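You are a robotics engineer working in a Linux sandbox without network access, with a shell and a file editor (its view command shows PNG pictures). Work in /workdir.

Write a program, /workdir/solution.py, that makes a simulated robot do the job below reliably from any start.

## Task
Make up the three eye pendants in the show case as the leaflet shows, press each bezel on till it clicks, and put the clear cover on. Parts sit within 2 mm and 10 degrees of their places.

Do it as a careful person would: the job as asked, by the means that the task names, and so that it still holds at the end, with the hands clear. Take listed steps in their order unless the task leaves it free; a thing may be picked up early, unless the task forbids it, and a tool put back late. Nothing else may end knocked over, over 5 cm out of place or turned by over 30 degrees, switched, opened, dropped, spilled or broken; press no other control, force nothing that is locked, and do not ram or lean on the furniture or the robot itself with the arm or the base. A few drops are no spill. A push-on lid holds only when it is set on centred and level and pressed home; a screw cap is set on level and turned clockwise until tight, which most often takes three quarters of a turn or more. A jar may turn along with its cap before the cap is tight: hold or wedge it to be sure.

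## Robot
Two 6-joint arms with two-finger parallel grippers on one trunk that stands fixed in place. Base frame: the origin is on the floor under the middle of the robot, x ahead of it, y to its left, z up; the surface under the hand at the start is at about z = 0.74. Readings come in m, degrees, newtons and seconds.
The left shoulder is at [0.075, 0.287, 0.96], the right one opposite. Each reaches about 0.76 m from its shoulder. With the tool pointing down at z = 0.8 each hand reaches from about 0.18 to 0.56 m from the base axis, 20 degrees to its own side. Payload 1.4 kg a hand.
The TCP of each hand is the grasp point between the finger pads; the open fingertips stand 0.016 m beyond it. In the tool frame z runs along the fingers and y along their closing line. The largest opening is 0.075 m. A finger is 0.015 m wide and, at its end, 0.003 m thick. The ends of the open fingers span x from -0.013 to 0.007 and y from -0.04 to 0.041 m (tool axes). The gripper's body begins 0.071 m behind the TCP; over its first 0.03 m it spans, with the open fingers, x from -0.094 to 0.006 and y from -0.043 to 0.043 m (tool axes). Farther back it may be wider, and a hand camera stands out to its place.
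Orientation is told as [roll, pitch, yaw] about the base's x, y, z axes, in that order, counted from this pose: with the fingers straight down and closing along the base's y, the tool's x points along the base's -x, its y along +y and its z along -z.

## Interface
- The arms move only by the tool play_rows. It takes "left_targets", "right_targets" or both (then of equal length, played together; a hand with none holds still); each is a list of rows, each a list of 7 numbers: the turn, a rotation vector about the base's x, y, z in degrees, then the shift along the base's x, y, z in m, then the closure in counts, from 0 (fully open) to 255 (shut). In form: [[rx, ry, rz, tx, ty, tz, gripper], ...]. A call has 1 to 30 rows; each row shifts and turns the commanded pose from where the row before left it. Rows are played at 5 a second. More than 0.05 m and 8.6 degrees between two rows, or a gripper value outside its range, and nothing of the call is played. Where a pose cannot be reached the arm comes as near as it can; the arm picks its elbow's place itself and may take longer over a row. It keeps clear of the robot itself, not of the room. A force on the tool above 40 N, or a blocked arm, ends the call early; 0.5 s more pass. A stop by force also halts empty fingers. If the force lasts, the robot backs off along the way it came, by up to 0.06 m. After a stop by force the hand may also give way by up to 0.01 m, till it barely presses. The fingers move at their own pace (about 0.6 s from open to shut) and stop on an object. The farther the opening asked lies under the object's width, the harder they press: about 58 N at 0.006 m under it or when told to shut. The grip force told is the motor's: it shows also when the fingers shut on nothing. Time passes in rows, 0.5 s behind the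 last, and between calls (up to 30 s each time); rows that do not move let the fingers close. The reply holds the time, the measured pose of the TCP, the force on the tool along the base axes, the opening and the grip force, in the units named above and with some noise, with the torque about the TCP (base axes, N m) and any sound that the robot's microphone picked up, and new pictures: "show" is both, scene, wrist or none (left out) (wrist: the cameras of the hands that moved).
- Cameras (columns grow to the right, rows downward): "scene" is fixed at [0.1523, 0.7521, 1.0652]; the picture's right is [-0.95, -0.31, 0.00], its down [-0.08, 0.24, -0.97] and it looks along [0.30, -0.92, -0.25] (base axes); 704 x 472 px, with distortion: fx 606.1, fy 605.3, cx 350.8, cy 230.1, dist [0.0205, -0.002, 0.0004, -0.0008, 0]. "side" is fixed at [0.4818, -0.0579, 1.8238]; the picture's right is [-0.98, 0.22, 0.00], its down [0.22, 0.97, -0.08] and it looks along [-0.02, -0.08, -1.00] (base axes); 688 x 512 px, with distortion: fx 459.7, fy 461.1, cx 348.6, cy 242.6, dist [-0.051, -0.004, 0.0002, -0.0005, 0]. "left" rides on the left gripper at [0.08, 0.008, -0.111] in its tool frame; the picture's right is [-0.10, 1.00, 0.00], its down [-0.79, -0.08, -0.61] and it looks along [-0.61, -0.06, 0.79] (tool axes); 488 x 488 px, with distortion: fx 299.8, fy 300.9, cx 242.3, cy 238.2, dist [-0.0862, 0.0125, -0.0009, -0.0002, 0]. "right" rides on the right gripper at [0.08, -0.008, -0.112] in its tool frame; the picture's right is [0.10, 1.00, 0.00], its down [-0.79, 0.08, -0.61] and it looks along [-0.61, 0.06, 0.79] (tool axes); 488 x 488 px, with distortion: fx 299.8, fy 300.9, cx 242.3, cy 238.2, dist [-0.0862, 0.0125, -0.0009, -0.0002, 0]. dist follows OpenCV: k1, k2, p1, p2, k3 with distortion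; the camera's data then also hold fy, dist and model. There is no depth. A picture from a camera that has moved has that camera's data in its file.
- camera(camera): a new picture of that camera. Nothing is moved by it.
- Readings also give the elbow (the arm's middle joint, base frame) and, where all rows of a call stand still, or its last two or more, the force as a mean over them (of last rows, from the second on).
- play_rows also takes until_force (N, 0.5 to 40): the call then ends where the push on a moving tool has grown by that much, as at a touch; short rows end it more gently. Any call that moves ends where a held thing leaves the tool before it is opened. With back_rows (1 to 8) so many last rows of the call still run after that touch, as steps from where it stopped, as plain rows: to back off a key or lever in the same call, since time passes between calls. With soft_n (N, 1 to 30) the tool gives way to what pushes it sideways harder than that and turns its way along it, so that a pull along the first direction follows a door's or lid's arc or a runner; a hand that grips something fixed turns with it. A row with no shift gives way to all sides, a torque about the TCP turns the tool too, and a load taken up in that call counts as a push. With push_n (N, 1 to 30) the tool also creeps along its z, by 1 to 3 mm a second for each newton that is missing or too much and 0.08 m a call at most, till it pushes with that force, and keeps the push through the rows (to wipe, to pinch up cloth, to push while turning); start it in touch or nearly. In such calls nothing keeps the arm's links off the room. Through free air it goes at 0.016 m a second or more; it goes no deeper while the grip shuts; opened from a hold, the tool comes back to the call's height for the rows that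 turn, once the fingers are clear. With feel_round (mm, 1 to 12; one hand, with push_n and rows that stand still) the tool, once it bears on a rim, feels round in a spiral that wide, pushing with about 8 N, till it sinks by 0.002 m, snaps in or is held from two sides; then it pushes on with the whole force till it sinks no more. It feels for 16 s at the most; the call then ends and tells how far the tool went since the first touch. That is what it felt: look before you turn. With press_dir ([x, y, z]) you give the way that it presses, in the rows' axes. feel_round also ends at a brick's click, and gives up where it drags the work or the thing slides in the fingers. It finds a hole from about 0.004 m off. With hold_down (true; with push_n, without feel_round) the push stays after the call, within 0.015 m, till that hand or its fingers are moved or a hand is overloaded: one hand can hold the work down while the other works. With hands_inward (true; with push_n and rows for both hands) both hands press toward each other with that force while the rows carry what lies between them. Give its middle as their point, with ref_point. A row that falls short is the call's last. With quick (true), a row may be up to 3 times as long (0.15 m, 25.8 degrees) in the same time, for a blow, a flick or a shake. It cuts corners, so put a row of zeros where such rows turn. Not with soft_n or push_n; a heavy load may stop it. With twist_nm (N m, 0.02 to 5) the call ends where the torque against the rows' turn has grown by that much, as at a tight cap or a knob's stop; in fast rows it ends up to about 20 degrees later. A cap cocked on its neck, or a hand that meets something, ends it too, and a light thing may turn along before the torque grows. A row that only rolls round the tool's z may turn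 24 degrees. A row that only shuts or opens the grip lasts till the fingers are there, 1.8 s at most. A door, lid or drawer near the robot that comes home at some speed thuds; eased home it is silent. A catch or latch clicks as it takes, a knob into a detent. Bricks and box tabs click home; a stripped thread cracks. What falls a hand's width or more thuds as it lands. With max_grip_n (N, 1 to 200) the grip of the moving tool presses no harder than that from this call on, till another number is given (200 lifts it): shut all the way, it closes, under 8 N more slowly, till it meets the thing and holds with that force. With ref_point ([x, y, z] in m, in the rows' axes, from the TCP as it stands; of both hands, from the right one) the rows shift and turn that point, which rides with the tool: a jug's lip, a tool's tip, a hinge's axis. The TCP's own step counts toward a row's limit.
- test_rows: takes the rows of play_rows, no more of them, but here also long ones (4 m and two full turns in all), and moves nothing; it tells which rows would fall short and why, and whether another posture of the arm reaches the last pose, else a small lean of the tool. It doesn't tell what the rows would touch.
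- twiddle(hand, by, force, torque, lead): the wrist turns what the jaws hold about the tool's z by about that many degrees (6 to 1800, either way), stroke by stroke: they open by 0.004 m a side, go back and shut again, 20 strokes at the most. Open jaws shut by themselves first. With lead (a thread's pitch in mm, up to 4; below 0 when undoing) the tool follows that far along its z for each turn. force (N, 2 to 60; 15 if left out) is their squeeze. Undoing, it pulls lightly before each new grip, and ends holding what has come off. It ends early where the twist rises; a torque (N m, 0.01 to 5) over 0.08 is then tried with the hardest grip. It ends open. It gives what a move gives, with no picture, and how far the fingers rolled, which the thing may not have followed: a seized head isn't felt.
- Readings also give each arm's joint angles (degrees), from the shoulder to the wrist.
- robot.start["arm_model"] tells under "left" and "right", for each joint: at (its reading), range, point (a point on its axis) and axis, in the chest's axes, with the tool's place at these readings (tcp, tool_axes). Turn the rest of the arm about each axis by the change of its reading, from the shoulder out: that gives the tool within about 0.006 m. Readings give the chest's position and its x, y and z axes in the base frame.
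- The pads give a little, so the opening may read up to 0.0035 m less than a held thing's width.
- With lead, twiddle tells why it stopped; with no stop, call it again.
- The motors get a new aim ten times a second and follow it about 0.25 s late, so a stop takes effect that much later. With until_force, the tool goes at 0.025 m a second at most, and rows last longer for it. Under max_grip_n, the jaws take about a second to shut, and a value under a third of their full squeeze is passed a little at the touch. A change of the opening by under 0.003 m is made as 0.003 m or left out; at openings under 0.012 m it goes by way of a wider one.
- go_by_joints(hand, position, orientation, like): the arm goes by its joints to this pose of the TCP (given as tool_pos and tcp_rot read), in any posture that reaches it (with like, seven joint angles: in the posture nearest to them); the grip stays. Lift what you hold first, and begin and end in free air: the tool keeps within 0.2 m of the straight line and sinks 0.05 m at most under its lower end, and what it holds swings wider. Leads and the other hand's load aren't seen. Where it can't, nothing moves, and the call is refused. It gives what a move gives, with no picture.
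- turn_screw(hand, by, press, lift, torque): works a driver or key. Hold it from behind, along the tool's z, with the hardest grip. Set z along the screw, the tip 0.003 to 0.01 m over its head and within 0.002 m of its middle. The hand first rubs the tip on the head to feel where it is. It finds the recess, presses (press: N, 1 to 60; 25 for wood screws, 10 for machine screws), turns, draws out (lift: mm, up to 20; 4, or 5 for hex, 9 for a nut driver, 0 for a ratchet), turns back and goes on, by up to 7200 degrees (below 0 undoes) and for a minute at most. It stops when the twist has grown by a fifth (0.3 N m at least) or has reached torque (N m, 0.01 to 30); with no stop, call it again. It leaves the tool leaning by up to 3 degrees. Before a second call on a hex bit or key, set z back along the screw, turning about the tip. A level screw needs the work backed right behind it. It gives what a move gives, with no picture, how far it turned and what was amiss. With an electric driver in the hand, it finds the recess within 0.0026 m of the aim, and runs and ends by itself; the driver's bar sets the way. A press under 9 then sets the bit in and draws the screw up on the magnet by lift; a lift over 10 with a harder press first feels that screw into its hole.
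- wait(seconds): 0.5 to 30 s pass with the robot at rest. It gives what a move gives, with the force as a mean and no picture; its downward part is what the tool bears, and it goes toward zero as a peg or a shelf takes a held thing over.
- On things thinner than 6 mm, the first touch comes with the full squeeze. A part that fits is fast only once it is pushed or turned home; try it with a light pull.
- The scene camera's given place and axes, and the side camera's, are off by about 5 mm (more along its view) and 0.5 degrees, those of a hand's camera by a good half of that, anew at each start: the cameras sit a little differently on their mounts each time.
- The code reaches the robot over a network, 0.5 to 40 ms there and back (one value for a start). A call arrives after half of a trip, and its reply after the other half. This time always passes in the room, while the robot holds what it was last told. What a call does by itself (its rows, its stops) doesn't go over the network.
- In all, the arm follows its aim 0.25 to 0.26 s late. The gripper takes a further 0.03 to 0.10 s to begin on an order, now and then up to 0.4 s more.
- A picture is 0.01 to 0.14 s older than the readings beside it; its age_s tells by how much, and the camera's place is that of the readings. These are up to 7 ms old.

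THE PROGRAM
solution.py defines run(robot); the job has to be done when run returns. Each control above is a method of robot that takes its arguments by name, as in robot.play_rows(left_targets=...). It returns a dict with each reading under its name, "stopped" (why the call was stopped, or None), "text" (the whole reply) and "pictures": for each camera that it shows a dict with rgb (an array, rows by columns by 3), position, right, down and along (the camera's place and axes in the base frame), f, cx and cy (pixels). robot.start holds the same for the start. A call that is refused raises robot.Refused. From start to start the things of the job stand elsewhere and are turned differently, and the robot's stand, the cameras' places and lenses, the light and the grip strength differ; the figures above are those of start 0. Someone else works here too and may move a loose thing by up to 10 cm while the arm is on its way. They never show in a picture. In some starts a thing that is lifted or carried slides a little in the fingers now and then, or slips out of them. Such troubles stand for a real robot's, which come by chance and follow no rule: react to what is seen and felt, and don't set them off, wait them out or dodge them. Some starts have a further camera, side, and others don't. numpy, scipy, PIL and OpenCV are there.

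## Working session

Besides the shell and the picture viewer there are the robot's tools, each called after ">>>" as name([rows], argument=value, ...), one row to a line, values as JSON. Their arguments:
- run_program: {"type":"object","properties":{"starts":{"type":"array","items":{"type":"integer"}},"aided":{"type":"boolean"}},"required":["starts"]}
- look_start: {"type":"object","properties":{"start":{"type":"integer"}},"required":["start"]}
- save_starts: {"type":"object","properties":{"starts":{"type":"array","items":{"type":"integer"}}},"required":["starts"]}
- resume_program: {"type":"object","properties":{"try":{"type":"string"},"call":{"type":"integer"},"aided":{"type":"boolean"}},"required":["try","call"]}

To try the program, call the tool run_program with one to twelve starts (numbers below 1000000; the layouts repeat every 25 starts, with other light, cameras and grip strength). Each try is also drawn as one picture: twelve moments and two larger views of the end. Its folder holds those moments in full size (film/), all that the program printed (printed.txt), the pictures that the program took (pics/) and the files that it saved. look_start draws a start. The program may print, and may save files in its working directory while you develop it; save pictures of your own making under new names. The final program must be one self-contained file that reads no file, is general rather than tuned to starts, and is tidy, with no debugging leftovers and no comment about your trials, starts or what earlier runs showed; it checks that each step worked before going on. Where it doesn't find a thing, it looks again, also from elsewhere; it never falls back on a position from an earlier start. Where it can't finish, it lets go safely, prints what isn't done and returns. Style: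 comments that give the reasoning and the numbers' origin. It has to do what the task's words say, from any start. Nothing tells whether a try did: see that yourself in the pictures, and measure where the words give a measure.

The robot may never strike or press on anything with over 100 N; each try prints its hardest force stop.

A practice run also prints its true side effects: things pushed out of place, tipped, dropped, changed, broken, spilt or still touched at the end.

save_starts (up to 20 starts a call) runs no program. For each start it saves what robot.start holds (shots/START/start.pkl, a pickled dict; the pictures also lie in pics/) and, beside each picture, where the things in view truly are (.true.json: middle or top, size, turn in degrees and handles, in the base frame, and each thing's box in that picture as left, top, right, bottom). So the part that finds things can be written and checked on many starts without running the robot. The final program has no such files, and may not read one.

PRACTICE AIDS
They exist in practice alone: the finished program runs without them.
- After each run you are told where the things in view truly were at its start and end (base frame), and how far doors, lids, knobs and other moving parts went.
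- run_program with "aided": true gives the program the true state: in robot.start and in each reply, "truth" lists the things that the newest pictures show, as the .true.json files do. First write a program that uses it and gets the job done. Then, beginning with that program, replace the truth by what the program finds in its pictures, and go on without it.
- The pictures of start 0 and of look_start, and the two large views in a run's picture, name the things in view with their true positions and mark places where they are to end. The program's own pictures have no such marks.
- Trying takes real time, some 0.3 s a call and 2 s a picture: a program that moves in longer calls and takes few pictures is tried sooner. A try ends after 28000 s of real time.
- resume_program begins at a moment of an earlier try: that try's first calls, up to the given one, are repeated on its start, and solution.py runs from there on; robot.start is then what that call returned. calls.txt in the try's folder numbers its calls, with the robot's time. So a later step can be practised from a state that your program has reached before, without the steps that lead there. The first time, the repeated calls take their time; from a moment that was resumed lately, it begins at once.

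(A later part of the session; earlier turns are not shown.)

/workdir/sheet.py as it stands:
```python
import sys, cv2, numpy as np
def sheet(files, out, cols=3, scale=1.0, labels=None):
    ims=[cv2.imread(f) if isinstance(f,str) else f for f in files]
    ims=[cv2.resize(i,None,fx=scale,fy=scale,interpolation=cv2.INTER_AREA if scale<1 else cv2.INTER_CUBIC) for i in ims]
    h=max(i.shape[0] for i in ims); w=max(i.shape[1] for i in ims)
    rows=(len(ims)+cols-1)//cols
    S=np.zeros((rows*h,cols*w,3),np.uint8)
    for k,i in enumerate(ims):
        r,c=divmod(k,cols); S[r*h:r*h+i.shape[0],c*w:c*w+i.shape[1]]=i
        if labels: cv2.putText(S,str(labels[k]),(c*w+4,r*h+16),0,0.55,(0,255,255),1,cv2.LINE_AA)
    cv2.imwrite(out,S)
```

```bash
cd /workdir
cat > kin.py <<'E'
import numpy as np
from scipy.spatial.transform import Rotation
R0=np.diag([-1.,1,-1])
def rot(v): return Rotation.from_rotvec(v).as_matrix()
def Rx(a): return rot([a,0,0])
def Ry(a): return rot([0,a,0])
def Rz(a): return rot([0,0,a])
def rv(R): return Rotation.from_matrix(R).as_rotvec()
class Kin:
    J=[0,1,3,4,5,6]
    def __init__(s,m,chest=(0,0,0.96)):
        s.at=np.radians(m['at'])[s.J]; s.rng=np.radians(m['range'])[s.J]
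        s.P=np.array(m['point'])[s.J]+chest; A=np.array(m['axis'])[s.J]; s.A=A/np.linalg.norm(A,axis=1)[:,None]
        s.tcp=np.array(m['tcp'])+chest; s.TA=Rotation.from_matrix(np.array(m['tool_axes']).T).as_matrix()
    def fk(s,q,jac=False):
        R=np.eye(3);t=np.zeros(3);ax=[];pt=[]
        for j in range(6):
            ax.append(R@s.A[j]);pt.append(R@s.P[j]+t)
            Rj=rot(s.A[j]*(q[j]-s.at[j])); t=R@(s.P[j]-Rj@s.P[j])+t; R=R@Rj
        p=R@s.tcp+t; R=R@s.TA
        if not jac: return p,R
        ax=np.array(ax);pt=np.array(pt)
        return p,R,np.vstack([np.cross(ax,p-pt).T,ax.T]),pt,ax
    def ik(s,p,R,q0,it=40):
        q=np.array(q0,float)
        for _ in range(it):
            pp,RR,Jm,_,_=s.fk(q,True)
            e=np.r_[p-pp,rv(R@RR.T)*0.3]; Jm=Jm*np.r_[1,1,1,.3,.3,.3][:,None]
            if np.linalg.norm(e)<1e-6: break
            d=np.linalg.solve(Jm.T@Jm+1e-5*np.eye(6),Jm.T@e); d*=min(1,0.4/max(1e-9,np.abs(d).max()))
            q=np.clip(q+d,s.rng[:,0],s.rng[:,1]); q[2]=max(q[2],np.radians(15))
        return q,np.linalg.norm(e)
E
cat > explib.py <<'E'
import pickle,time
LOG=[]
def strip(r):
    return {k:v for k,v in r.items() if k not in('arm_model',)}
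class Arm:
    def __init__(s,robot,h):
        s.robot=robot;s.h=h;s.r=robot.start;s.g=0
        s.p,s.R=s.pose()
    def pose(s):
        return np.array(s.r[s.h+'_tool_pos']),Rotation.from_euler('xyz',s.r[s.h+'_tcp_rot'],degrees=True).as_matrix()@R0
    def play(s,rows,tag='',**kw):
        s.r=s.robot.play_rows(**{s.h+'_targets':[[float(x) for x in r] for r in rows]},**kw)
        for r in rows: s.p=s.p+np.array(r[3:6]); s.R=rot(np.radians(r[:3]))@s.R
        LOG.append(dict(tag=tag,h=s.h,rows=rows,cp=s.p.copy(),cR=s.R.copy(),kw=kw,r=strip(s.r)))
        p,R=s.pose()
        print('%-10s t=%.1f'%(tag,s.r['time']),'p',np.round(p,4),'err',np.round((p-s.p)*1e3,1),np.round(np.degrees(rv(R@s.R.T)),1),'F',s.r[s.h+'_wrist_force'],'w',s.r[s.h+'_gripper_width'],s.r[s.h+'_grasp_force'],s.r['stopped'] or '')
        return s.r
    def go(s,p,R=None,tag='',step=0.03,hold=0,**kw):
        R=s.R if R is None else R
        d=np.array(p)-s.p; w=np.degrees(rv(R@s.R.T))
        n=int(max(1,np.ceil(np.linalg.norm(d)/step),np.ceil(np.linalg.norm(w)/7)))
        return s.play([[*(w/n),*(d/n),s.g]]*n+[[0]*6+[s.g]]*hold,tag,**kw)
    def grip(s,g,tag='grip',**kw):
        s.g=g; return s.play([[0]*6+[g]],tag,**kw)
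def ori(yaw,lean=0): return Rz(np.radians(yaw))@Ry(-np.radians(lean))@R0
def dump(robot):
    pickle.dump(dict(start=robot.start,log=LOG),open('log.pkl','wb'))
E
cat > e1.py <<'E'
def run(robot):
    t0=time.time()
    a=Arm(robot,'right'); b=Arm(robot,'left')
    b.go([0.28,0.35,0.98],tag='away')
    a.go([0.358,-0.172,0.82],ori(0),'back',show='wrist')
    print(a.r['text'])
    a.go([0.358,-0.172,0.775],ori(0),'back',show='wrist')
    for ax in range(3):
        for sg in (1,-1,-1,1):
            for k in range(4):
                d=np.zeros(3);d[ax]=sg*0.002
                a.go(a.p+d,tag='step%d%+d'%(ax,sg))
    a.go([0.418,-0.084,0.79],ori(20),'eye',show='wrist')
    a.go([0.45,-0.084,0.85],ori(25,10),'up',show='wrist')
    a.go([0.56,-0.04,0.83],ori(25,25),'case',show='wrist')
    a.go([0.56,-0.04,0.80],ori(25,25),'case',show='both')
    a.grip(255,show='wrist'); a.grip(128,show='wrist'); a.grip(0)
    a.go([0.55,-0.19,0.83],ori(10,20),'bez')
    a.go([0.586,-0.192,0.78],ori(10,22),'bez',show='both')
    a.go([0.564,-0.315,0.78],ori(0,15),'gback',show='wrist')
    a.go([0.505,-0.467,0.78],ori(-20,5),'kbez',show='wrist')
    a.go([0.413,-0.406,0.78],ori(-20,0),'kback',show='wrist')
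    a.go([0.33,-0.3,0.95],ori(0,0),'home')
    b.go([0.5,0.22,0.9],ori(-10,10),'cover',show='wrist')
    b.go([0.575,0.21,0.82],ori(-10,20),'cover',show='both')
    b.go([0.378,0.284,0.82],ori(0,0),'eye')
    b.go([0.378,0.284,0.79],ori(0,0),'eye',show='wrist')
    b.go([0.3,0.3,0.95],ori(0,0),'home')
    print(time.time()-t0)
    dump(robot)
E
cat kin.py explib.py e1.py > solution.py
```

```text
(no output)
```

>>> run_program(starts=[0], aided=true)

```text
start 0: the program ran to its end; ended at 65 s after 69 calls; force stops 0; side effects: none; picture: runs/004_start0/film.png
truly, at the start (base frame, m): show case middle [0.56, -0.04, 0.755], turned -82.0 degrees; locket back middle [0.564, -0.315, 0.744], turned -163.0 degrees; locket eye middle [0.418, -0.084, 0.746], turned -24.0 degrees; locket back middle [0.358, -0.172, 0.744], turned 165.0 degrees; locket eye middle [0.378, 0.284, 0.75], turned 85.0 degrees; locket back middle [0.413, -0.406, 0.744], turned -103.0 degrees; locket eye middle [0.381, 0.073, 0.746], turned 158.0 degrees; case cover middle [0.575, 0.21, 0.766], turned -75.0 degrees; snap bezel middle [0.703, -0.366, 0.745], turned -13.0 degrees; snap bezel middle [0.586, -0.192, 0.745], turned 145.0 degrees; snap bezel middle [0.505, -0.467, 0.745], turned -143.0 degrees; drying board middle [0.424, 0.198, 0.747], turned -82.0 degrees
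truly, at the end (base frame, m): show case middle [0.56, -0.04, 0.755], turned -82.0 degrees; locket back middle [0.564, -0.315, 0.744], turned -163.0 degrees; locket eye middle [0.418, -0.084, 0.746], turned -24.0 degrees; locket back middle [0.358, -0.172, 0.744], turned 165.0 degrees; locket eye middle [0.378, 0.284, 0.75], turned 85.0 degrees; locket back middle [0.413, -0.406, 0.744], turned -103.0 degrees; locket eye middle [0.381, 0.073, 0.746], turned 158.0 degrees; case cover middle [0.644, 0.241, 0.766], turned -76.0 degrees; snap bezel middle [0.703, -0.366, 0.745], turned -13.0 degrees; snap bezel middle [0.586, -0.192, 0.745], turned 145.0 degrees; snap bezel middle [0.505, -0.467, 0.745], turned -143.0 degrees; drying board middle [0.424, 0.198, 0.747], turned -82.0 degrees; clay horn middle [0.45, 0.43, 0.76], turned -90.0 degrees; clay horn middle [0.508, 0.43, 0.76], turned -90.0 degrees; clay horn middle [0.566, 0.43, 0.76], turned -90.0 degrees; clay eyelid middle [0.533, 0.533, 0.757], turned -94.0 degrees
.6 3.4] [0.2 0.  0.3] F [-0.8, -0.6, 0.3] w 0.0749 0.0 
step2+1    t=37.8 p [ 0.3595 -0.1715  0.7725] err [1.5 0.5 1.5] [0.2 0.  0.3] F [1.3, -0.1, -0.9] w 0.0749 0.0 
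step2+1    t=38.5 p [ 0.3594 -0.1715  0.7726] err [ 1.4  0.5 -0.4] [0.2 0.  0.3] F [1.0, 0.1, -0.1] w 0.0749 0.0 
step2+1    t=39.2 p [ 0.358 -0.172  0.773] err [ 0.  0. -2.] [0.1 0.4 0.3] F [-0.3, 0.6, -0.4] w 0.0749 0.0 
eye        t=40.5 p [ 0.4176 -0.0846  0.7932] err [-0.4 -0.6  3.2] [ 0.3 -0.3 -0.7] F [-2.1, -1.2, 0.3] w 0.0749 0.1 
up         t=41.6 p [ 0.4442 -0.0829  0.8418] err [-5.8  1.1 -8.2] [-0.3  1.4  0. ] F [2.6, 1.8, 0.2] w 0.0749 0.1 
case       t=43.1 p [ 0.5561 -0.0379  0.8348] err [-3.9  2.1  4.8] [0.1 0.4 0. ] F [-4.8, -2.3, 0.1] w 0.0749 0.1 
case       t=44.0 p [ 0.5582 -0.0366  0.8117] err [-1.8  3.4 11.7] [ 0.5 -0.4  0. ] F [-0.2, -0.3, 0.7] w 0.0749 0.0 
grip       t=45.1 p [ 0.5584 -0.0368  0.8101] err [-1.6  3.2 10.1] [ 0.4 -0.5 -0. ] F [0.0, -0.3, 0.5] w 0.0 43.0 
grip       t=46.2 p [ 0.5584 -0.0368  0.8101] err [-1.6  3.2 10.1] [ 0.4 -0.5 -0. ] F [-0.2, -1.1, 0.1] w 0.0369 0.0 
grip       t=47.2 p [ 0.5584 -0.0369  0.81  ] err [-1.6  3.1 10. ] [ 0.5 -0.4  0. ] F [0.5, -0.4, 1.0] w 0.0749 0.1 
bez        t=48.9 p [ 0.5517 -0.1879  0.8257] err [ 1.7  2.1 -4.3] [ 0.  -0.1  0.1] F [3.5, 1.6, -0.3] w 0.0749 0.0 
bez        t=50.0 p [ 0.5801 -0.1916  0.7845] err [-5.9  0.4  4.5] [-0.2  0.5 -0.2] F [-5.0, -1.0, 1.4] w 0.0749 0.1 
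gback      t=51.5 p [ 0.5646 -0.3134  0.7781] err [ 0.6  1.6 -1.9] [-0.2 -0.4 -0.3] F [-2.6, 0.6, 0.2] w 0.0749 0.1 
kbez       t=53.2 p [ 0.505  -0.4642  0.7894] err [0.  2.8 9.4] [-0.2 -1.   0.5] F [-3.9, 1.3, -0.8] w 0.0749 0.1 
kback      t=54.5 p [ 0.4083 -0.4062  0.7785] err [-4.7 -0.2 -1.5] [0.4 0.7 0.1] F [2.9, -0.9, -0.1] w 0.0749 0.0 
home       t=56.6 p [ 0.3289 -0.299   0.9478] err [-1.1  1.  -2.2] [ 0.2  0.8 -0.2] F [-0.8, 0.0, -1.3] w 0.0749 0.1 
cover      t=58.9 p [0.4983 0.2247 0.9032] err [-1.7  4.7  3.2] [-0.2 -0.2 -0. ] F [-4.2, 1.2, -0.4] w 0.0749 0.0 
cover      t=60.2 p [0.5712 0.2101 0.8251] err [-3.8  0.1  5.1] [-0.1  0.1 -0. ] F [-1.4, -0.5, 0.6] w 0.0749 0.1 
eye        t=62.4 p [0.3813 0.28   0.8169] err [ 3.3 -4.  -3.1] [ 0.1 -0.1 -0.4] F [1.7, -0.3, -0.2] w 0.0749 0.1 
eye        t=63.3 p [0.3799 0.2822 0.7952] err [ 1.9 -1.8  5.2] [ 0.1 -0.6 -0.1] F [-0.9, -0.4, 1.5] w 0.0749 0.1 
home       t=65.0 p [0.2998 0.2984 0.9463] err [-0.2 -1.6 -3.7] [0.2 0.7 0.2] F [-0.2, -0.4, -1.2] w 0.0749 0.0 
38.019071102142334
```

```bash
cd /workdir; ls runs/004_start0 runs/004_start0/pics | head -80; head -75 runs/004_start0/printed.txt | cut -c1-170
```

```text
runs/004_start0:
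calls.txt
film
film.png
log.pkl
pics
printed.txt
solution.py

runs/004_start0/pics:
000_left.json
000_left.png
000_right.json
000_right.png
000_scene.json
000_scene.png
000_side.json
000_side.png
002_right.json
002_right.png
003_right.json
003_right.png
059_right.json
059_right.png
060_right.json
060_right.png
061_right.json
061_right.png
062_right.json
062_right.png
062_scene.json
062_scene.png
063_right.json
063_right.png
064_right.json
064_right.png
067_right.json
067_right.png
067_scene.json
067_scene.png
068_right.json
068_right.png
069_right.json
069_right.png
070_right.json
070_right.png
073_left.json
073_left.png
074_left.json
074_left.png
074_scene.json
074_scene.png
076_left.json
076_left.png
away       t=2.5 p [0.2782 0.3497 0.9803] err [-1.8 -0.3  0.3] [0.4 0.1 0. ] F [-0.9, -0.2, -0.3] w 0.0749 0.0 
back       t=4.5 p [ 0.3608 -0.171   0.8235] err [2.8 1.  3.5] [ 0.3 -0.1  0.3] F [-1.0, -0.7, 0.6] w 0.0749 0.0 
time: 4.5
left_tool_pos: [0.2782, 0.3499, 0.9803]
left_tcp_rot: [0.6, -0.4, 0.1]
left_wrist_force: [-0.9, 0.0, 0.1]
left_moment: [0.01, 0.04, 0.01]
left_gripper_width: 0.0749
left_grasp_force: 0.1
left_joint angles: [-10.5, -1.6, 0.0, 106.1, 75.1, 90.5, -10.4]
left_elbow: [0.0721, 0.3019, 1.224]
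right_tool_pos: [0.3608, -0.171, 0.8235]
right_tcp_rot: [0.3, -0.1, 0.3]
right_wrist_force: [-1.0, -0.7, 0.6]
right_moment: [0.02, 0.04, 0.0]
right_gripper_width: 0.0749
right_grasp_force: 0.0
right_joint angles: [20.4, 29.3, 0.0, 104.5, 46.0, 89.8, 20.2]
right_elbow: [0.2001, -0.2479, 1.1899]
right joints allow a turn about the tool's z of: [100.0, -140.0]
chest position: [0.0, 0.0001, 0.9599]
chest axes: [[1.0, 0.0, 0.0], [0.0, 1.0, 0.0], [0.0, 0.0, 1.0]]
back       t=5.4 p [ 0.3606 -0.1713  0.7805] err [2.6 0.7 5.5] [ 0.4 -0.3  0.3] F [0.6, -0.2, 0.4] w 0.0749 0.1 
step0+1    t=6.1 p [ 0.3598 -0.172   0.7787] err [-0.2  0.   3.7] [0.2 0.  0.2] F [-1.6, 0.4, 1.0] w 0.0749 0.2 
step0+1    t=6.8 p [ 0.3598 -0.1718  0.7775] err [-2.2  0.2  2.5] [0.2 0.2 0.2] F [-0.9, 0.3, 0.2] w 0.0749 0.0 
step0+1    t=7.5 p [ 0.3624 -0.1706  0.7768] err [-1.6  1.4  1.8] [0.2 0.1 0.3] F [-0.3, -0.4, 0.5] w 0.0749 0.2 
step0+1    t=8.2 p [ 0.3651 -0.1703  0.7773] err [-0.9  1.7  2.3] [ 0.3 -0.2  0.2] F [-1.7, -0.5, 0.2] w 0.0749 0.0 
step0-1    t=8.9 p [ 0.3651 -0.1701  0.7773] err [1.1 1.9 2.3] [ 0.3 -0.2  0.2] F [0.0, -0.5, -0.4] w 0.0749 0.0 
step0-1    t=9.6 p [ 0.3634 -0.1705  0.7766] err [1.4 1.5 1.6] [0.2 0.  0.2] F [0.4, 1.0, 0.2] w 0.0749 0.1 
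step0-1    t=10.3 p [ 0.3596 -0.1717  0.7751] err [-0.4  0.3  0.1] [0.1 0.5 0.3] F [1.7, -0.3, -0.4] w 0.0749 0.0 
step0-1    t=11.0 p [ 0.3585 -0.172   0.7745] err [ 0.5  0.  -0.5] [-0.   0.6  0.3] F [1.9, 0.3, -0.4] w 0.0749 0.1 
step0-1    t=11.7 p [ 0.3548 -0.1731  0.7725] err [-1.2 -1.1 -2.5] [-0.1  1.   0.3] F [2.3, 0.4, -1.1] w 0.0749 0.0 
step0-1    t=12.4 p [ 0.3536 -0.1726  0.7725] err [-0.4 -0.6 -2.5] [-0.1  0.9  0.3] F [2.9, 0.6, -1.7] w 0.0749 0.0 
step0-1    t=13.1 p [ 0.3512 -0.1728  0.7725] err [-0.8 -0.8 -2.5] [-0.1  0.9  0.3] F [0.4, -0.5, 0.3] w 0.0749 0.1 
step0-1    t=13.8 p [ 0.3495 -0.1733  0.7728] err [-0.5 -1.3 -2.2] [-0.1  1.   0.3] F [1.4, 0.2, -0.8] w 0.0749 0.1 
step0+1    t=14.5 p [ 0.3494 -0.1733  0.7728] err [-2.6 -1.3 -2.2] [-0.1  1.   0.3] F [1.4, -0.9, -0.3] w 0.0749 0.0 
step0+1    t=15.2 p [ 0.3494 -0.1732  0.7728] err [-4.6 -1.2 -2.2] [-0.1  1.1  0.3] F [0.4, -0.9, 0.0] w 0.0749 0.1 
step0+1    t=15.9 p [ 0.3529 -0.1727  0.774 ] err [-3.1 -0.7 -1. ] [-0.   0.6  0.3] F [-1.5, -0.9, -1.2] w 0.0749 0.1 
step0+1    t=16.6 p [ 0.3575 -0.1711  0.776 ] err [-0.5  0.9  1. ] [0.2 0.  0.2] F [-1.1, -1.4, 0.0] w 0.0749 0.1 
step1+1    t=17.3 p [ 0.3577 -0.1698  0.7762] err [-0.3  0.2  1.2] [ 0.3 -0.1  0.2] F [-1.0, -0.9, 0.1] w 0.0749 0.0 
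step1+1    t=18.0 p [ 0.3583 -0.1679  0.776 ] err [0.3 0.1 1. ] [ 0.3 -0.2  0.3] F [-1.1, -0.2, 0.8] w 0.0749 0.1 
step1+1    t=18.8 p [ 0.3569 -0.1658  0.7762] err [-1.1  0.2  1.2] [ 0.3 -0.1  0.3] F [-0.7, -0.6, 0.3] w 0.0749 0.2 
step1+1    t=19.4 p [ 0.3576 -0.1643  0.7765] err [-0.4 -0.3  1.5] [ 0.3 -0.2  0.3] F [-1.1, -0.1, 1.6] w 0.0749 0.1 
step1-1    t=20.1 p [ 0.3579 -0.1647  0.7766] err [-0.1  1.3  1.6] [ 0.3 -0.2  0.2] F [0.2, -0.4, 0.2] w 0.0749 0.0 
step1-1    t=20.9 p [ 0.3583 -0.1659  0.7767] err [0.3 2.1 1.7] [ 0.3 -0.2  0.1] F [0.3, -0.6, 0.3] w 0.0749 0.0 
step1-1    t=21.6 p [ 0.3584 -0.1662  0.7766] err [0.4 3.8 1.6] [ 0.3 -0.2  0.1] F [-1.7, -0.4, 0.7] w 0.0749 0.0 
step1-1    t=22.3 p [ 0.3588 -0.1681  0.7766] err [0.8 3.9 1.6] [ 0.3 -0.2  0.1] F [0.1, 0.2, 0.2] w 0.0749 0.1 
step1-1    t=23.0 p [ 0.3587 -0.1689  0.7763] err [0.7 5.1 1.3] [ 0.3 -0.1  0. ] F [-0.4, 0.1, -0.1] w 0.0749 0.1 
step1-1    t=23.7 p [ 0.3578 -0.1706  0.7756] err [-0.2  5.4  0.6] [ 0.2  0.1 -0. ] F [-0.5, 0.8, -0.5] w 0.0749 0.0 
step1-1    t=24.4 p [ 0.3579 -0.1727  0.7755] err [-0.1  5.3  0.5] [ 0.2  0.2 -0. ] F [0.0, 0.6, -0.7] w 0.0749 0.0 
step1-1    t=25.1 p [ 0.3573 -0.176   0.7748] err [-0.7  4.  -0.2] [ 0.1  0.4 -0. ] F [0.4, 1.4, -0.1] w 0.0749 0.1 
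step1+1    t=25.8 p [ 0.3571 -0.1756  0.7748] err [-0.9  2.4 -0.2] [0.1 0.4 0.1] F [1.1, 0.6, -0.4] w 0.0749 0.1 
step1+1    t=26.5 p [ 0.3568 -0.1748  0.7748] err [-1.2  1.2 -0.2] [0.1 0.4 0.2] F [0.2, 0.8, 1.0] w 0.0749 0.0 
step1+1    t=27.2 p [ 0.3566 -0.1742  0.775 ] err [-1.4 -0.2  0. ] [0.1 0.4 0.3] F [-0.3, -0.2, -0.3] w 0.0749 0.1 
step1+1    t=27.9 p [ 0.3559 -0.173   0.7749] err [-2.1 -1.  -0.1] [0.1 0.4 0.3] F [-1.1, -1.3, 0.0] w 0.0749 0.1 
step2+1    t=28.6 p [ 0.3554 -0.1734  0.7752] err [-2.6 -1.4 -1.8] [-0.   0.6  0.3] F [-0.2, -0.7, -0.7] w 0.0749 0.0 
step2+1    t=29.3 p [ 0.3552 -0.1733  0.776 ] err [-2.8 -1.3 -3. ] [-0.   0.7  0.3] F [-0.5, 0.1, 0.0] w 0.0749 0.0 
step2+1    t=30.0 p [ 0.3543 -0.1737  0.7766] err [-3.7 -1.7 -4.4] [-0.1  1.   0.3] F [0.2, -1.3, -0.8] w 0.0749 0.1 
step2+1    t=30.7 p [ 0.3542 -0.1737  0.778 ] err [-3.8 -1.7 -5. ] [-0.2  1.2  0.3] F [-0.3, -0.3, -1.2] w 0.0749 0.1 
step2-1    t=31.4 p [ 0.3545 -0.1736  0.7777] err [-3.5 -1.6 -3.3] [-0.2  1.1  0.3] F [0.3, 0.4, 0.3] w 0.0749 0.1 
step2-1    t=32.1 p [ 0.3547 -0.1734  0.7776] err [-3.3 -1.4 -1.4] [-0.2  1.   0.3] F [0.3, -0.5, 0.6] w 0.0749 0.1 
step2-1    t=32.8 p [ 0.3554 -0.1732  0.7774] err [-2.6 -1.2  0.4] [-0.1  0.9  0.3] F [1.7, 0.0, -1.3] w 0.0749 0.0 
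step2-1    t=33.5 p [ 0.3574 -0.1725  0.7767] err [-0.6 -0.5  1.7] [0.1 0.4 0.3] F [0.0, -0.7, 0.0] w 0.0749 0.0 
step2-1    t=34.2 p [ 0.3585 -0.172   0.7766] err [0.5 0.  3.6] [0.2 0.1 0.3] F [0.1, 0.2, 0.7] w 0.0749 0.1 
step2-1    t=34.9 p [ 0.3593 -0.1715  0.7757] err [1.3 0.5 4.7] [ 0.3 -0.1  0.3] F [0.3, -0.2, 0.8] w 0.0749 0.1 
step2-1    t=35.6 p [ 0.3597 -0.1716  0.7743] err [1.7 0.4 5.3] [ 0.3 -0.1  0.3] F [0.2, -0.2, 0.9] w 0.0749 0.0 
step2-1    t=36.3 p [ 0.3595 -0.1713  0.7723] err [1.5 0.7 5.3] [0.2 0.  0.3] F [-0.4, -0.2, 0.9] w 0.0749 0.1 
step2+1    t=37.0 p [ 0.3595 -0.1714  0.7724] err [1.5 0.6 3.4] [0.2 0.  0.3] F [-0.8, -0.6, 0.3] w 0.0749 0.0 
step2+1    t=37.8 p [ 0.3595 -0.1715  0.7725] err [1.5 0.5 1.5] [0.2 0.  0.3] F [1.3, -0.1, -0.9] w 0.0749 0.0 
step2+1    t=38.5 p [ 0.3594 -0.1715  0.7726] err [ 1.4  0.5 -0.4] [0.2 0.  0.3] F [1.0, 0.1, -0.1] w 0.0749 0.0 
step2+1    t=39.2 p [ 0.358 -0.172  0.773] err [ 0.  0. -2.] [0.1 0.4 0.3] F [-0.3, 0.6, -0.4] w 0.0749 0.0 
eye        t=40.5 p [ 0.4176 -0.0846  0.7932] err [-0.4 -0.6  3.2] [ 0.3 -0.3 -0.7] F [-2.1, -1.2, 0.3] w 0.0749 0.1 
up         t=41.6 p [ 0.4442 -0.0829  0.8418] err [-5.8  1.1 -8.2] [-0.3  1.4  0. ] F [2.6, 1.8, 0.2] w 0.0749 0.1 
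case       t=43.1 p [ 0.5561 -0.0379  0.8348] err [-3.9  2.1  4.8] [0.1 0.4 0. ] F [-4.8, -2.3, 0.1] w 0.0749 0.1 
case       t=44.0 p [ 0.5582 -0.0366  0.8117] err [-1.8  3.4 11.7] [ 0.5 -0.4  0. ] F [-0.2, -0.3, 0.7] w 0.0749 0.0 
```

```bash
cd /workdir; python3 -c "
from sheet import *
P='runs/004_start0/pics/'
n=['003_right','059_right','062_right','063_right','067_right','068_right','069_right','070_right','074_left','076_left','073_left','061_right']
sheet([P+x+'.png' for x in n],'tmp/a.png',4,1,n)
"
```

```text
(no output)
```

View /workdir/tmp/a.png

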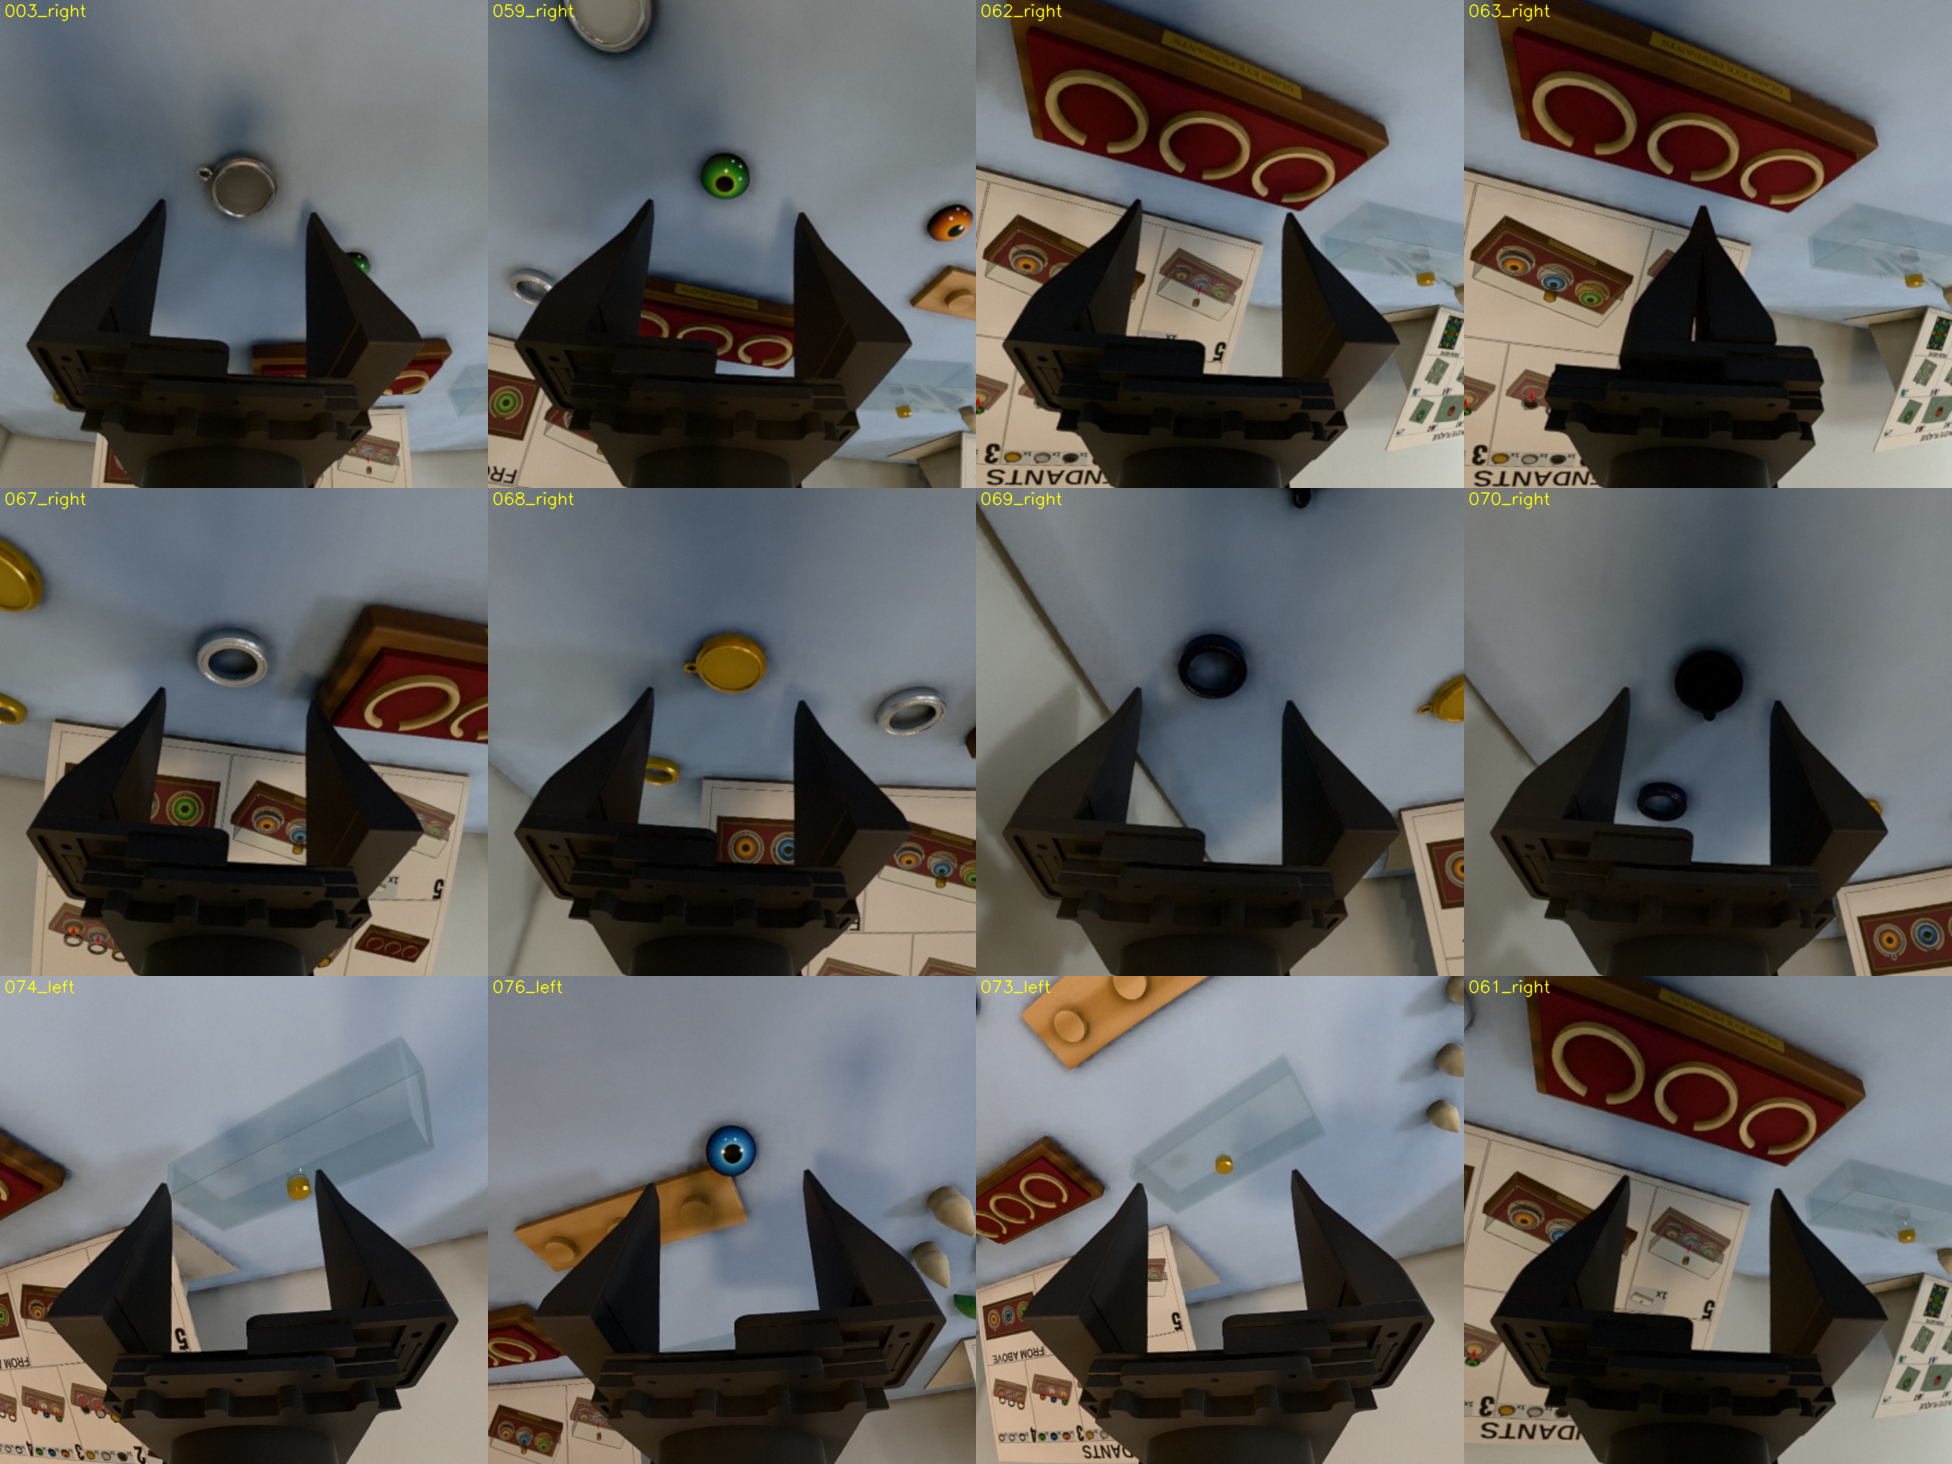

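```bash
cd /workdir; python3 -c "
from sheet import *
P='runs/004_start0/pics/'
n=[('003_right',240,186),('059_right',237,178),('067_right',233,170),('068_right',238,175),('069_right',236,178),('070_right',245,196),('076_left',243,176),('074_left',298,208)]
ims=[cv2.imread(P+x+'.png')[v-50:v+50,u-50:u+50] for x,u,v in n]
ims=[(255*(i/255.)**0.7).astype(np.uint8) for i in ims]
sheet(ims,'tmp/a.png',4,4.5)
"
python3 - <<'E'
import pickle,numpy as np
from kin import *
np.set_printoptions(precision=2,suppress=True,linewidth=160)
L=pickle.load(open('runs/004_start0/log.pkl','rb'))
K={h:Kin(L['start']['arm_model'][h]) for h in('left','right')}
prev=None
for e in L['log'][1:]:
    h=e['h'];k=K[h]
    q=np.radians(e['r'][h+'_joint angles'])[k.J]
    qc,err=k.ik(e['cp'],e['cR'],q)
    p=np.array(e['r'][h+'_tool_pos']);R=Rotation.from_euler('xyz',e['r'][h+'_tcp_rot'],degrees=True).as_matrix()@R0
    qm,_=k.ik(p,R,q)
    print('%-8s'%e['tag'],np.degrees(qc),'q-qc',np.degrees(qm-qc),'fkerr',(k.fk(q)[0]-p)*1e3)
E
```

```text
back     [ 20.53  29.26 105.51  45.22  90.    20.53] q-qc [-0.09  0.02 -0.98  0.76 -0.25 -0.38] fkerr [ 0.23 -0.29  0.  ]
back     [ 20.53  34.92 108.53  36.54  90.    20.53] q-qc [-0.13 -0.62 -0.59  0.78 -0.27 -0.43] fkerr [-0.19 -0.3  -0.16]
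step0+1  [ 20.42  35.24 107.97  36.79  90.    20.42] q-qc [-0.05 -0.58 -0.06  0.57 -0.19 -0.25] fkerr [ 0.08  0.21 -0.23]
step0+1  [ 20.31  35.55 107.41  37.03  90.    20.31] q-qc [ 0.05 -0.57  0.32  0.37 -0.26 -0.15] fkerr [-0.55 -0.23 -0.29]
step0+1  [ 20.21  35.87 106.84  37.28  90.    20.2 ] q-qc [ 0.22 -0.38  0.17  0.23 -0.22 -0.08] fkerr [ 0.22 -0.18  0.16]
step0+1  [ 20.1   36.19 106.27  37.53  90.    20.1 ] q-qc [ 0.22 -0.57  0.31 -0.03 -0.21  0.02] fkerr [ 0.01 -0.17  0.02]
step0-1  [ 20.21  35.87 106.84  37.28  90.    20.2 ] q-qc [ 0.14 -0.24 -0.28  0.23 -0.21 -0.06] fkerr [ 0.01 -0.37  0.02]
step0-1  [ 20.31  35.55 107.41  37.03  90.    20.31] q-qc [ 0.08  0.05 -0.56  0.44 -0.19 -0.12] fkerr [ 0.15 -0.55 -0.17]
step0-1  [ 20.42  35.24 107.97  36.79  90.    20.42] q-qc [-0.02  0.31 -0.48  0.6  -0.27 -0.32] fkerr [ 0.5  -0.01  0.18]
step0-1  [ 20.53  34.92 108.53  36.54  90.    20.53] q-qc [-0.09  0.62 -0.82  0.76 -0.21 -0.39] fkerr [ 0.03 -0.3  -0.09]
step0-1  [ 20.64  34.61 109.09  36.3   90.    20.64] q-qc [-0.18  0.9  -0.63  0.7  -0.25 -0.48] fkerr [-0.31 -0.03 -0.07]
step0-1  [ 20.75  34.3  109.64  36.06  90.    20.75] q-qc [-0.13  0.98 -0.79  0.69 -0.22 -0.44] fkerr [-0.18 -0.25 -0.29]
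step0-1  [ 20.87  33.98 110.19  35.82  90.    20.86] q-qc [-0.14  0.91 -0.65  0.62 -0.22 -0.44] fkerr [ 0.06 -0.2   0.1 ]
step0-1  [ 20.98  33.67 110.74  35.58  90.    20.98] q-qc [-0.25  0.96 -0.81  0.82 -0.26 -0.55] fkerr [ 0.42 -0.2   0.26]
step0+1  [ 20.87  33.98 110.19  35.82  90.    20.86] q-qc [-0.13  0.64 -0.23  0.57 -0.26 -0.43] fkerr [ 0.22 -0.32 -0.26]
step0+1  [ 20.75  34.3  109.64  36.06  90.    20.75] q-qc [-0.02  0.41  0.2   0.46 -0.29 -0.32] fkerr [-0.17 -0.57 -0.18]
step0+1  [ 20.64  34.61 109.09  36.3   90.    20.64] q-qc [ 0.01  0.09  0.28  0.19 -0.21 -0.29] fkerr [-0.15 -0.33 -0.1 ]
step0+1  [ 20.53  34.92 108.53  36.54  90.    20.53] q-qc [ 0.1  -0.2   0.07  0.07 -0.19 -0.1 ] fkerr [0.5  0.04 0.01]
step1+1  [ 20.82  35.04 108.32  36.63  90.    20.82] q-qc [-0.04 -0.34  0.23 -0.09 -0.25 -0.24] fkerr [0.5  0.11 0.08]
step1+1  [ 21.12  35.16 108.1   36.73  90.    21.11] q-qc [-0.06 -0.3   0.19 -0.19 -0.21 -0.36] fkerr [-0.5  -0.5  -0.51]
step1+1  [ 21.41  35.28 107.89  36.82  90.    21.41] q-qc [ 0.01 -0.46  0.45 -0.19 -0.24 -0.29] fkerr [ 0.23 -0.19 -0.37]
step1+1  [ 21.7   35.41 107.67  36.92  90.    21.69] q-qc [-0.08 -0.5   0.41 -0.2  -0.21 -0.38] fkerr [-0.03 -0.14 -0.06]
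step1-1  [ 21.41  35.28 107.89  36.82  90.    21.41] q-qc [ 0.12 -0.38  0.15 -0.07 -0.21 -0.08] fkerr [-0.09 -0.26 -0.16]
step1-1  [ 21.12  35.16 108.1   36.73  90.    21.11] q-qc [ 0.21 -0.28 -0.04  0.03 -0.21  0.11] fkerr [-0.02 -0.18 -0.26]
step1-1  [ 20.82  35.04 108.32  36.63  90.    20.82] q-qc [ 0.45 -0.15 -0.24  0.1  -0.21  0.35] fkerr [-0.12  0.12 -0.16]
step1-1  [ 20.53  34.92 108.53  36.54  90.    20.53] q-qc [ 0.44 -0.09 -0.36  0.15 -0.21  0.34] fkerr [ 0.17  0.23 -0.16]
step1-1  [ 20.24  34.81 108.74  36.45  90.    20.23] q-qc [ 0.6   0.08 -0.55  0.27 -0.24  0.6 ] fkerr [ 0.08 -0.34 -0.13]
step1-1  [ 19.94  34.69 108.94  36.36  90.    19.94] q-qc [ 0.71  0.23 -0.56  0.35 -0.22  0.71] fkerr [-0.1   0.19  0.03]
step1-1  [ 19.64  34.58 109.14  36.27  90.    19.64] q-qc [ 0.67  0.32 -0.68  0.47 -0.26  0.67] fkerr [ 0.04 -0.27 -0.14]
step1-1  [ 19.35  34.47 109.34  36.19  90.    19.34] q-qc [ 0.53  0.43 -0.6   0.52 -0.23  0.53] fkerr [-0.46 -0.07 -0.23]
step1+1  [ 19.64  34.58 109.14  36.27  90.    19.64] q-qc [ 0.31  0.31 -0.4   0.43 -0.23  0.21] fkerr [-0.48  0.05 -0.23]
step1+1  [ 19.94  34.69 108.94  36.36  90.    19.94] q-qc [ 0.16  0.2  -0.2   0.35 -0.23 -0.04] fkerr [-0.39 -0.24 -0.23]
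step1+1  [ 20.24  34.81 108.74  36.45  90.    20.23] q-qc [-0.02  0.07 -0.02  0.3  -0.23 -0.32] fkerr [-0.41 -0.32 -0.43]
step1+1  [ 20.53  34.92 108.53  36.54  90.    20.53] q-qc [-0.1  -0.08  0.26  0.16 -0.23 -0.4 ] fkerr [-0.15 -0.26 -0.33]
step2+1  [ 20.53  34.64 108.43  36.91  90.    20.53] q-qc [-0.12  0.23  0.25  0.07 -0.21 -0.42] fkerr [ 0.22  0.02 -0.22]
step2+1  [ 20.53  34.37 108.33  37.29  90.    20.53] q-qc [-0.11  0.45  0.25 -0.04 -0.24 -0.41] fkerr [ 0.46 -0.06  0.34]
step2+1  [ 20.53  34.1  108.23  37.67  90.    20.53] q-qc [-0.13  0.73  0.24  0.01 -0.25 -0.43] fkerr [ 0.19 -0.1  -0.03]
step2+1  [ 20.53  33.83 108.12  38.04  90.    20.53] q-qc [-0.11  0.97  0.03  0.19 -0.22 -0.41] fkerr [-0.36 -0.27 -0.51]
step2-1  [ 20.53  34.1  108.23  37.67  90.    20.53] q-qc [-0.1   0.72 -0.04  0.42 -0.19 -0.4 ] fkerr [-0.27 -0.3  -0.29]
step2-1  [ 20.53  34.37 108.33  37.29  90.    20.53] q-qc [-0.06  0.42 -0.1   0.69 -0.16 -0.37] fkerr [-0.08 -0.35 -0.27]
step2-1  [ 20.53  34.64 108.43  36.91  90.    20.53] q-qc [-0.1   0.2  -0.25  0.94 -0.22 -0.4 ] fkerr [-0.39 -0.33 -0.15]
step2-1  [ 20.53  34.92 108.53  36.54  90.    20.53] q-qc [-0.11 -0.06 -0.3   0.7  -0.23 -0.41] fkerr [-0.03 -0.23  0.09]
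step2-1  [ 20.53  35.2  108.62  36.17  90.    20.53] q-qc [-0.09 -0.38 -0.36  0.77 -0.22 -0.39] fkerr [ 0.04 -0.22 -0.03]
step2-1  [ 20.53  35.48 108.71  35.8   90.    20.53] q-qc [-0.08 -0.56 -0.41  0.78 -0.25 -0.38] fkerr [-0.4   0.02 -0.41]
step2-1  [ 20.53  35.77 108.8   35.42  90.    20.53] q-qc [-0.11 -0.59 -0.54  0.93 -0.25 -0.41] fkerr [-0.4  -0.33 -0.21]
step2-1  [ 20.53  36.05 108.88  35.06  90.    20.53] q-qc [-0.03 -0.51 -0.66  1.1  -0.19 -0.33] fkerr [-0.16 -0.01 -0.03]
step2+1  [ 20.53  35.77 108.8   35.42  90.    20.53] q-qc [-0.05 -0.25 -0.57  0.75 -0.19 -0.35] fkerr [-0.16  0.09 -0.13]
step2+1  [ 20.53  35.48 108.71  35.8   90.    20.53] q-qc [-0.06  0.02 -0.48  0.39 -0.19 -0.36] fkerr [-0.33 -0.48 -0.16]
step2+1  [ 20.53  35.2  108.62  36.17  90.    20.53] q-qc [-0.05  0.27 -0.36  0.02 -0.19 -0.35] fkerr [-0.45  0.04 -0.26]
step2+1  [ 20.53  34.92 108.53  36.54  90.    20.53] q-qc [-0.07  0.57 -0.34  0.11 -0.23 -0.37] fkerr [-0.62 -0.05 -0.36]
eye      [30.06 51.67 73.82 54.5  90.   10.06] q-qc [-0.15 -0.91  0.86 -0.38 -0.12  0.55] fkerr [-0.28 -0.36 -0.05]
up       [28.87 43.51 73.34 53.17 90.67  3.81] q-qc [ 0.33  0.82  0.51  0.05 -0.34  0.34] fkerr [-0.31  0.04 -0.42]
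case     [27.63 60.89 47.86 46.26 91.11  2.38] q-qc [ 0.3  -0.66  0.09  0.86 -0.14  0.37] fkerr [ 0.25 -0.27  0.18]
case     [27.63 62.38 51.86 40.77 91.11  2.38] q-qc [ 0.34 -1.54  0.43  0.5  -0.09  0.38] fkerr [-0.18  0.1  -0.06]
grip     [27.63 62.38 51.86 40.77 91.11  2.38] q-qc [ 0.34 -1.41  0.55  0.26  0.01  0.38] fkerr [-0.28  0.27  0.27]
grip     [27.63 62.38 51.86 40.77 91.11  2.38] q-qc [ 0.34 -1.41  0.55  0.26  0.01  0.38] fkerr [0.09 0.46 0.38]
grip     [27.63 62.38 51.86 40.77 91.11  2.38] q-qc [ 0.3  -1.43  0.61  0.21 -0.1   0.35] fkerr [ 0.18 -0.18 -0.47]
bez      [12.75 48.42 70.09 41.49 90.94  2.58] q-qc [ 0.19  0.73 -0.29 -0.53  0.04  0.09] fkerr [-0.16 -0.48 -0.43]
bez      [11.68 59.32 61.81 36.86 90.63  1.56] q-qc [ 0.21 -1.41  1.56  0.36  0.24  0.39] fkerr [-0.21  0.25 -0.42]
gback    [-1.7  58.07 63.24 43.69 89.56 -1.64] q-qc [ 0.25 -0.14  0.75 -1.02  0.31  0.43] fkerr [-0.08  0.34  0.23]
kbez     [-20.53  62.08  55.51  57.4   89.95  -0.53] q-qc [ 0.29 -2.36  2.3  -0.94 -0.13 -0.21] fkerr [ 0.3   0.3  -0.15]
kback    [-17.05  42.62  93.2   44.17  90.     2.95] q-qc [-0.26  0.05  0.49  0.26 -0.14 -0.37] fkerr [-0.05  0.04 -0.25]
home     [  0.01   9.5  101.1   69.4   90.     0.01] q-qc [ 0.05  0.56 -0.01  0.25 -0.2   0.25] fkerr [-0.3   0.13 -0.19]
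cover    [10.3  42.06 64.38 63.57 90.05  0.29] q-qc [-0.61 -0.97  0.92 -0.15 -0.31 -0.6 ] fkerr [-0.28  0.13 -0.26]
cover    [ 9.92 54.58 61.11 44.3  89.97 -0.08] q-qc [ 0.03 -1.27  1.16  0.21 -0.09  0.03] fkerr [-0.13 -0.46  0.03]
eye      [  2.54  28.73 106.37  44.9   90.     2.53] q-qc [ 0.7   0.92 -0.66 -0.35  0.1   0.3 ] fkerr [0.39 0.42 0.08]
eye      [  2.54  32.41 108.58  39.02  90.     2.53] q-qc [ 0.34 -0.82 -0.21  0.44  0.13  0.24] fkerr [-0.06 -0.21 -0.39]
home     [  0.01   3.03 108.32  68.65  90.     0.01] q-qc [ 0.4   0.72  0.21 -0.23  0.19  0.6 ] fkerr [ 0.23  0.1  -0.09]
```

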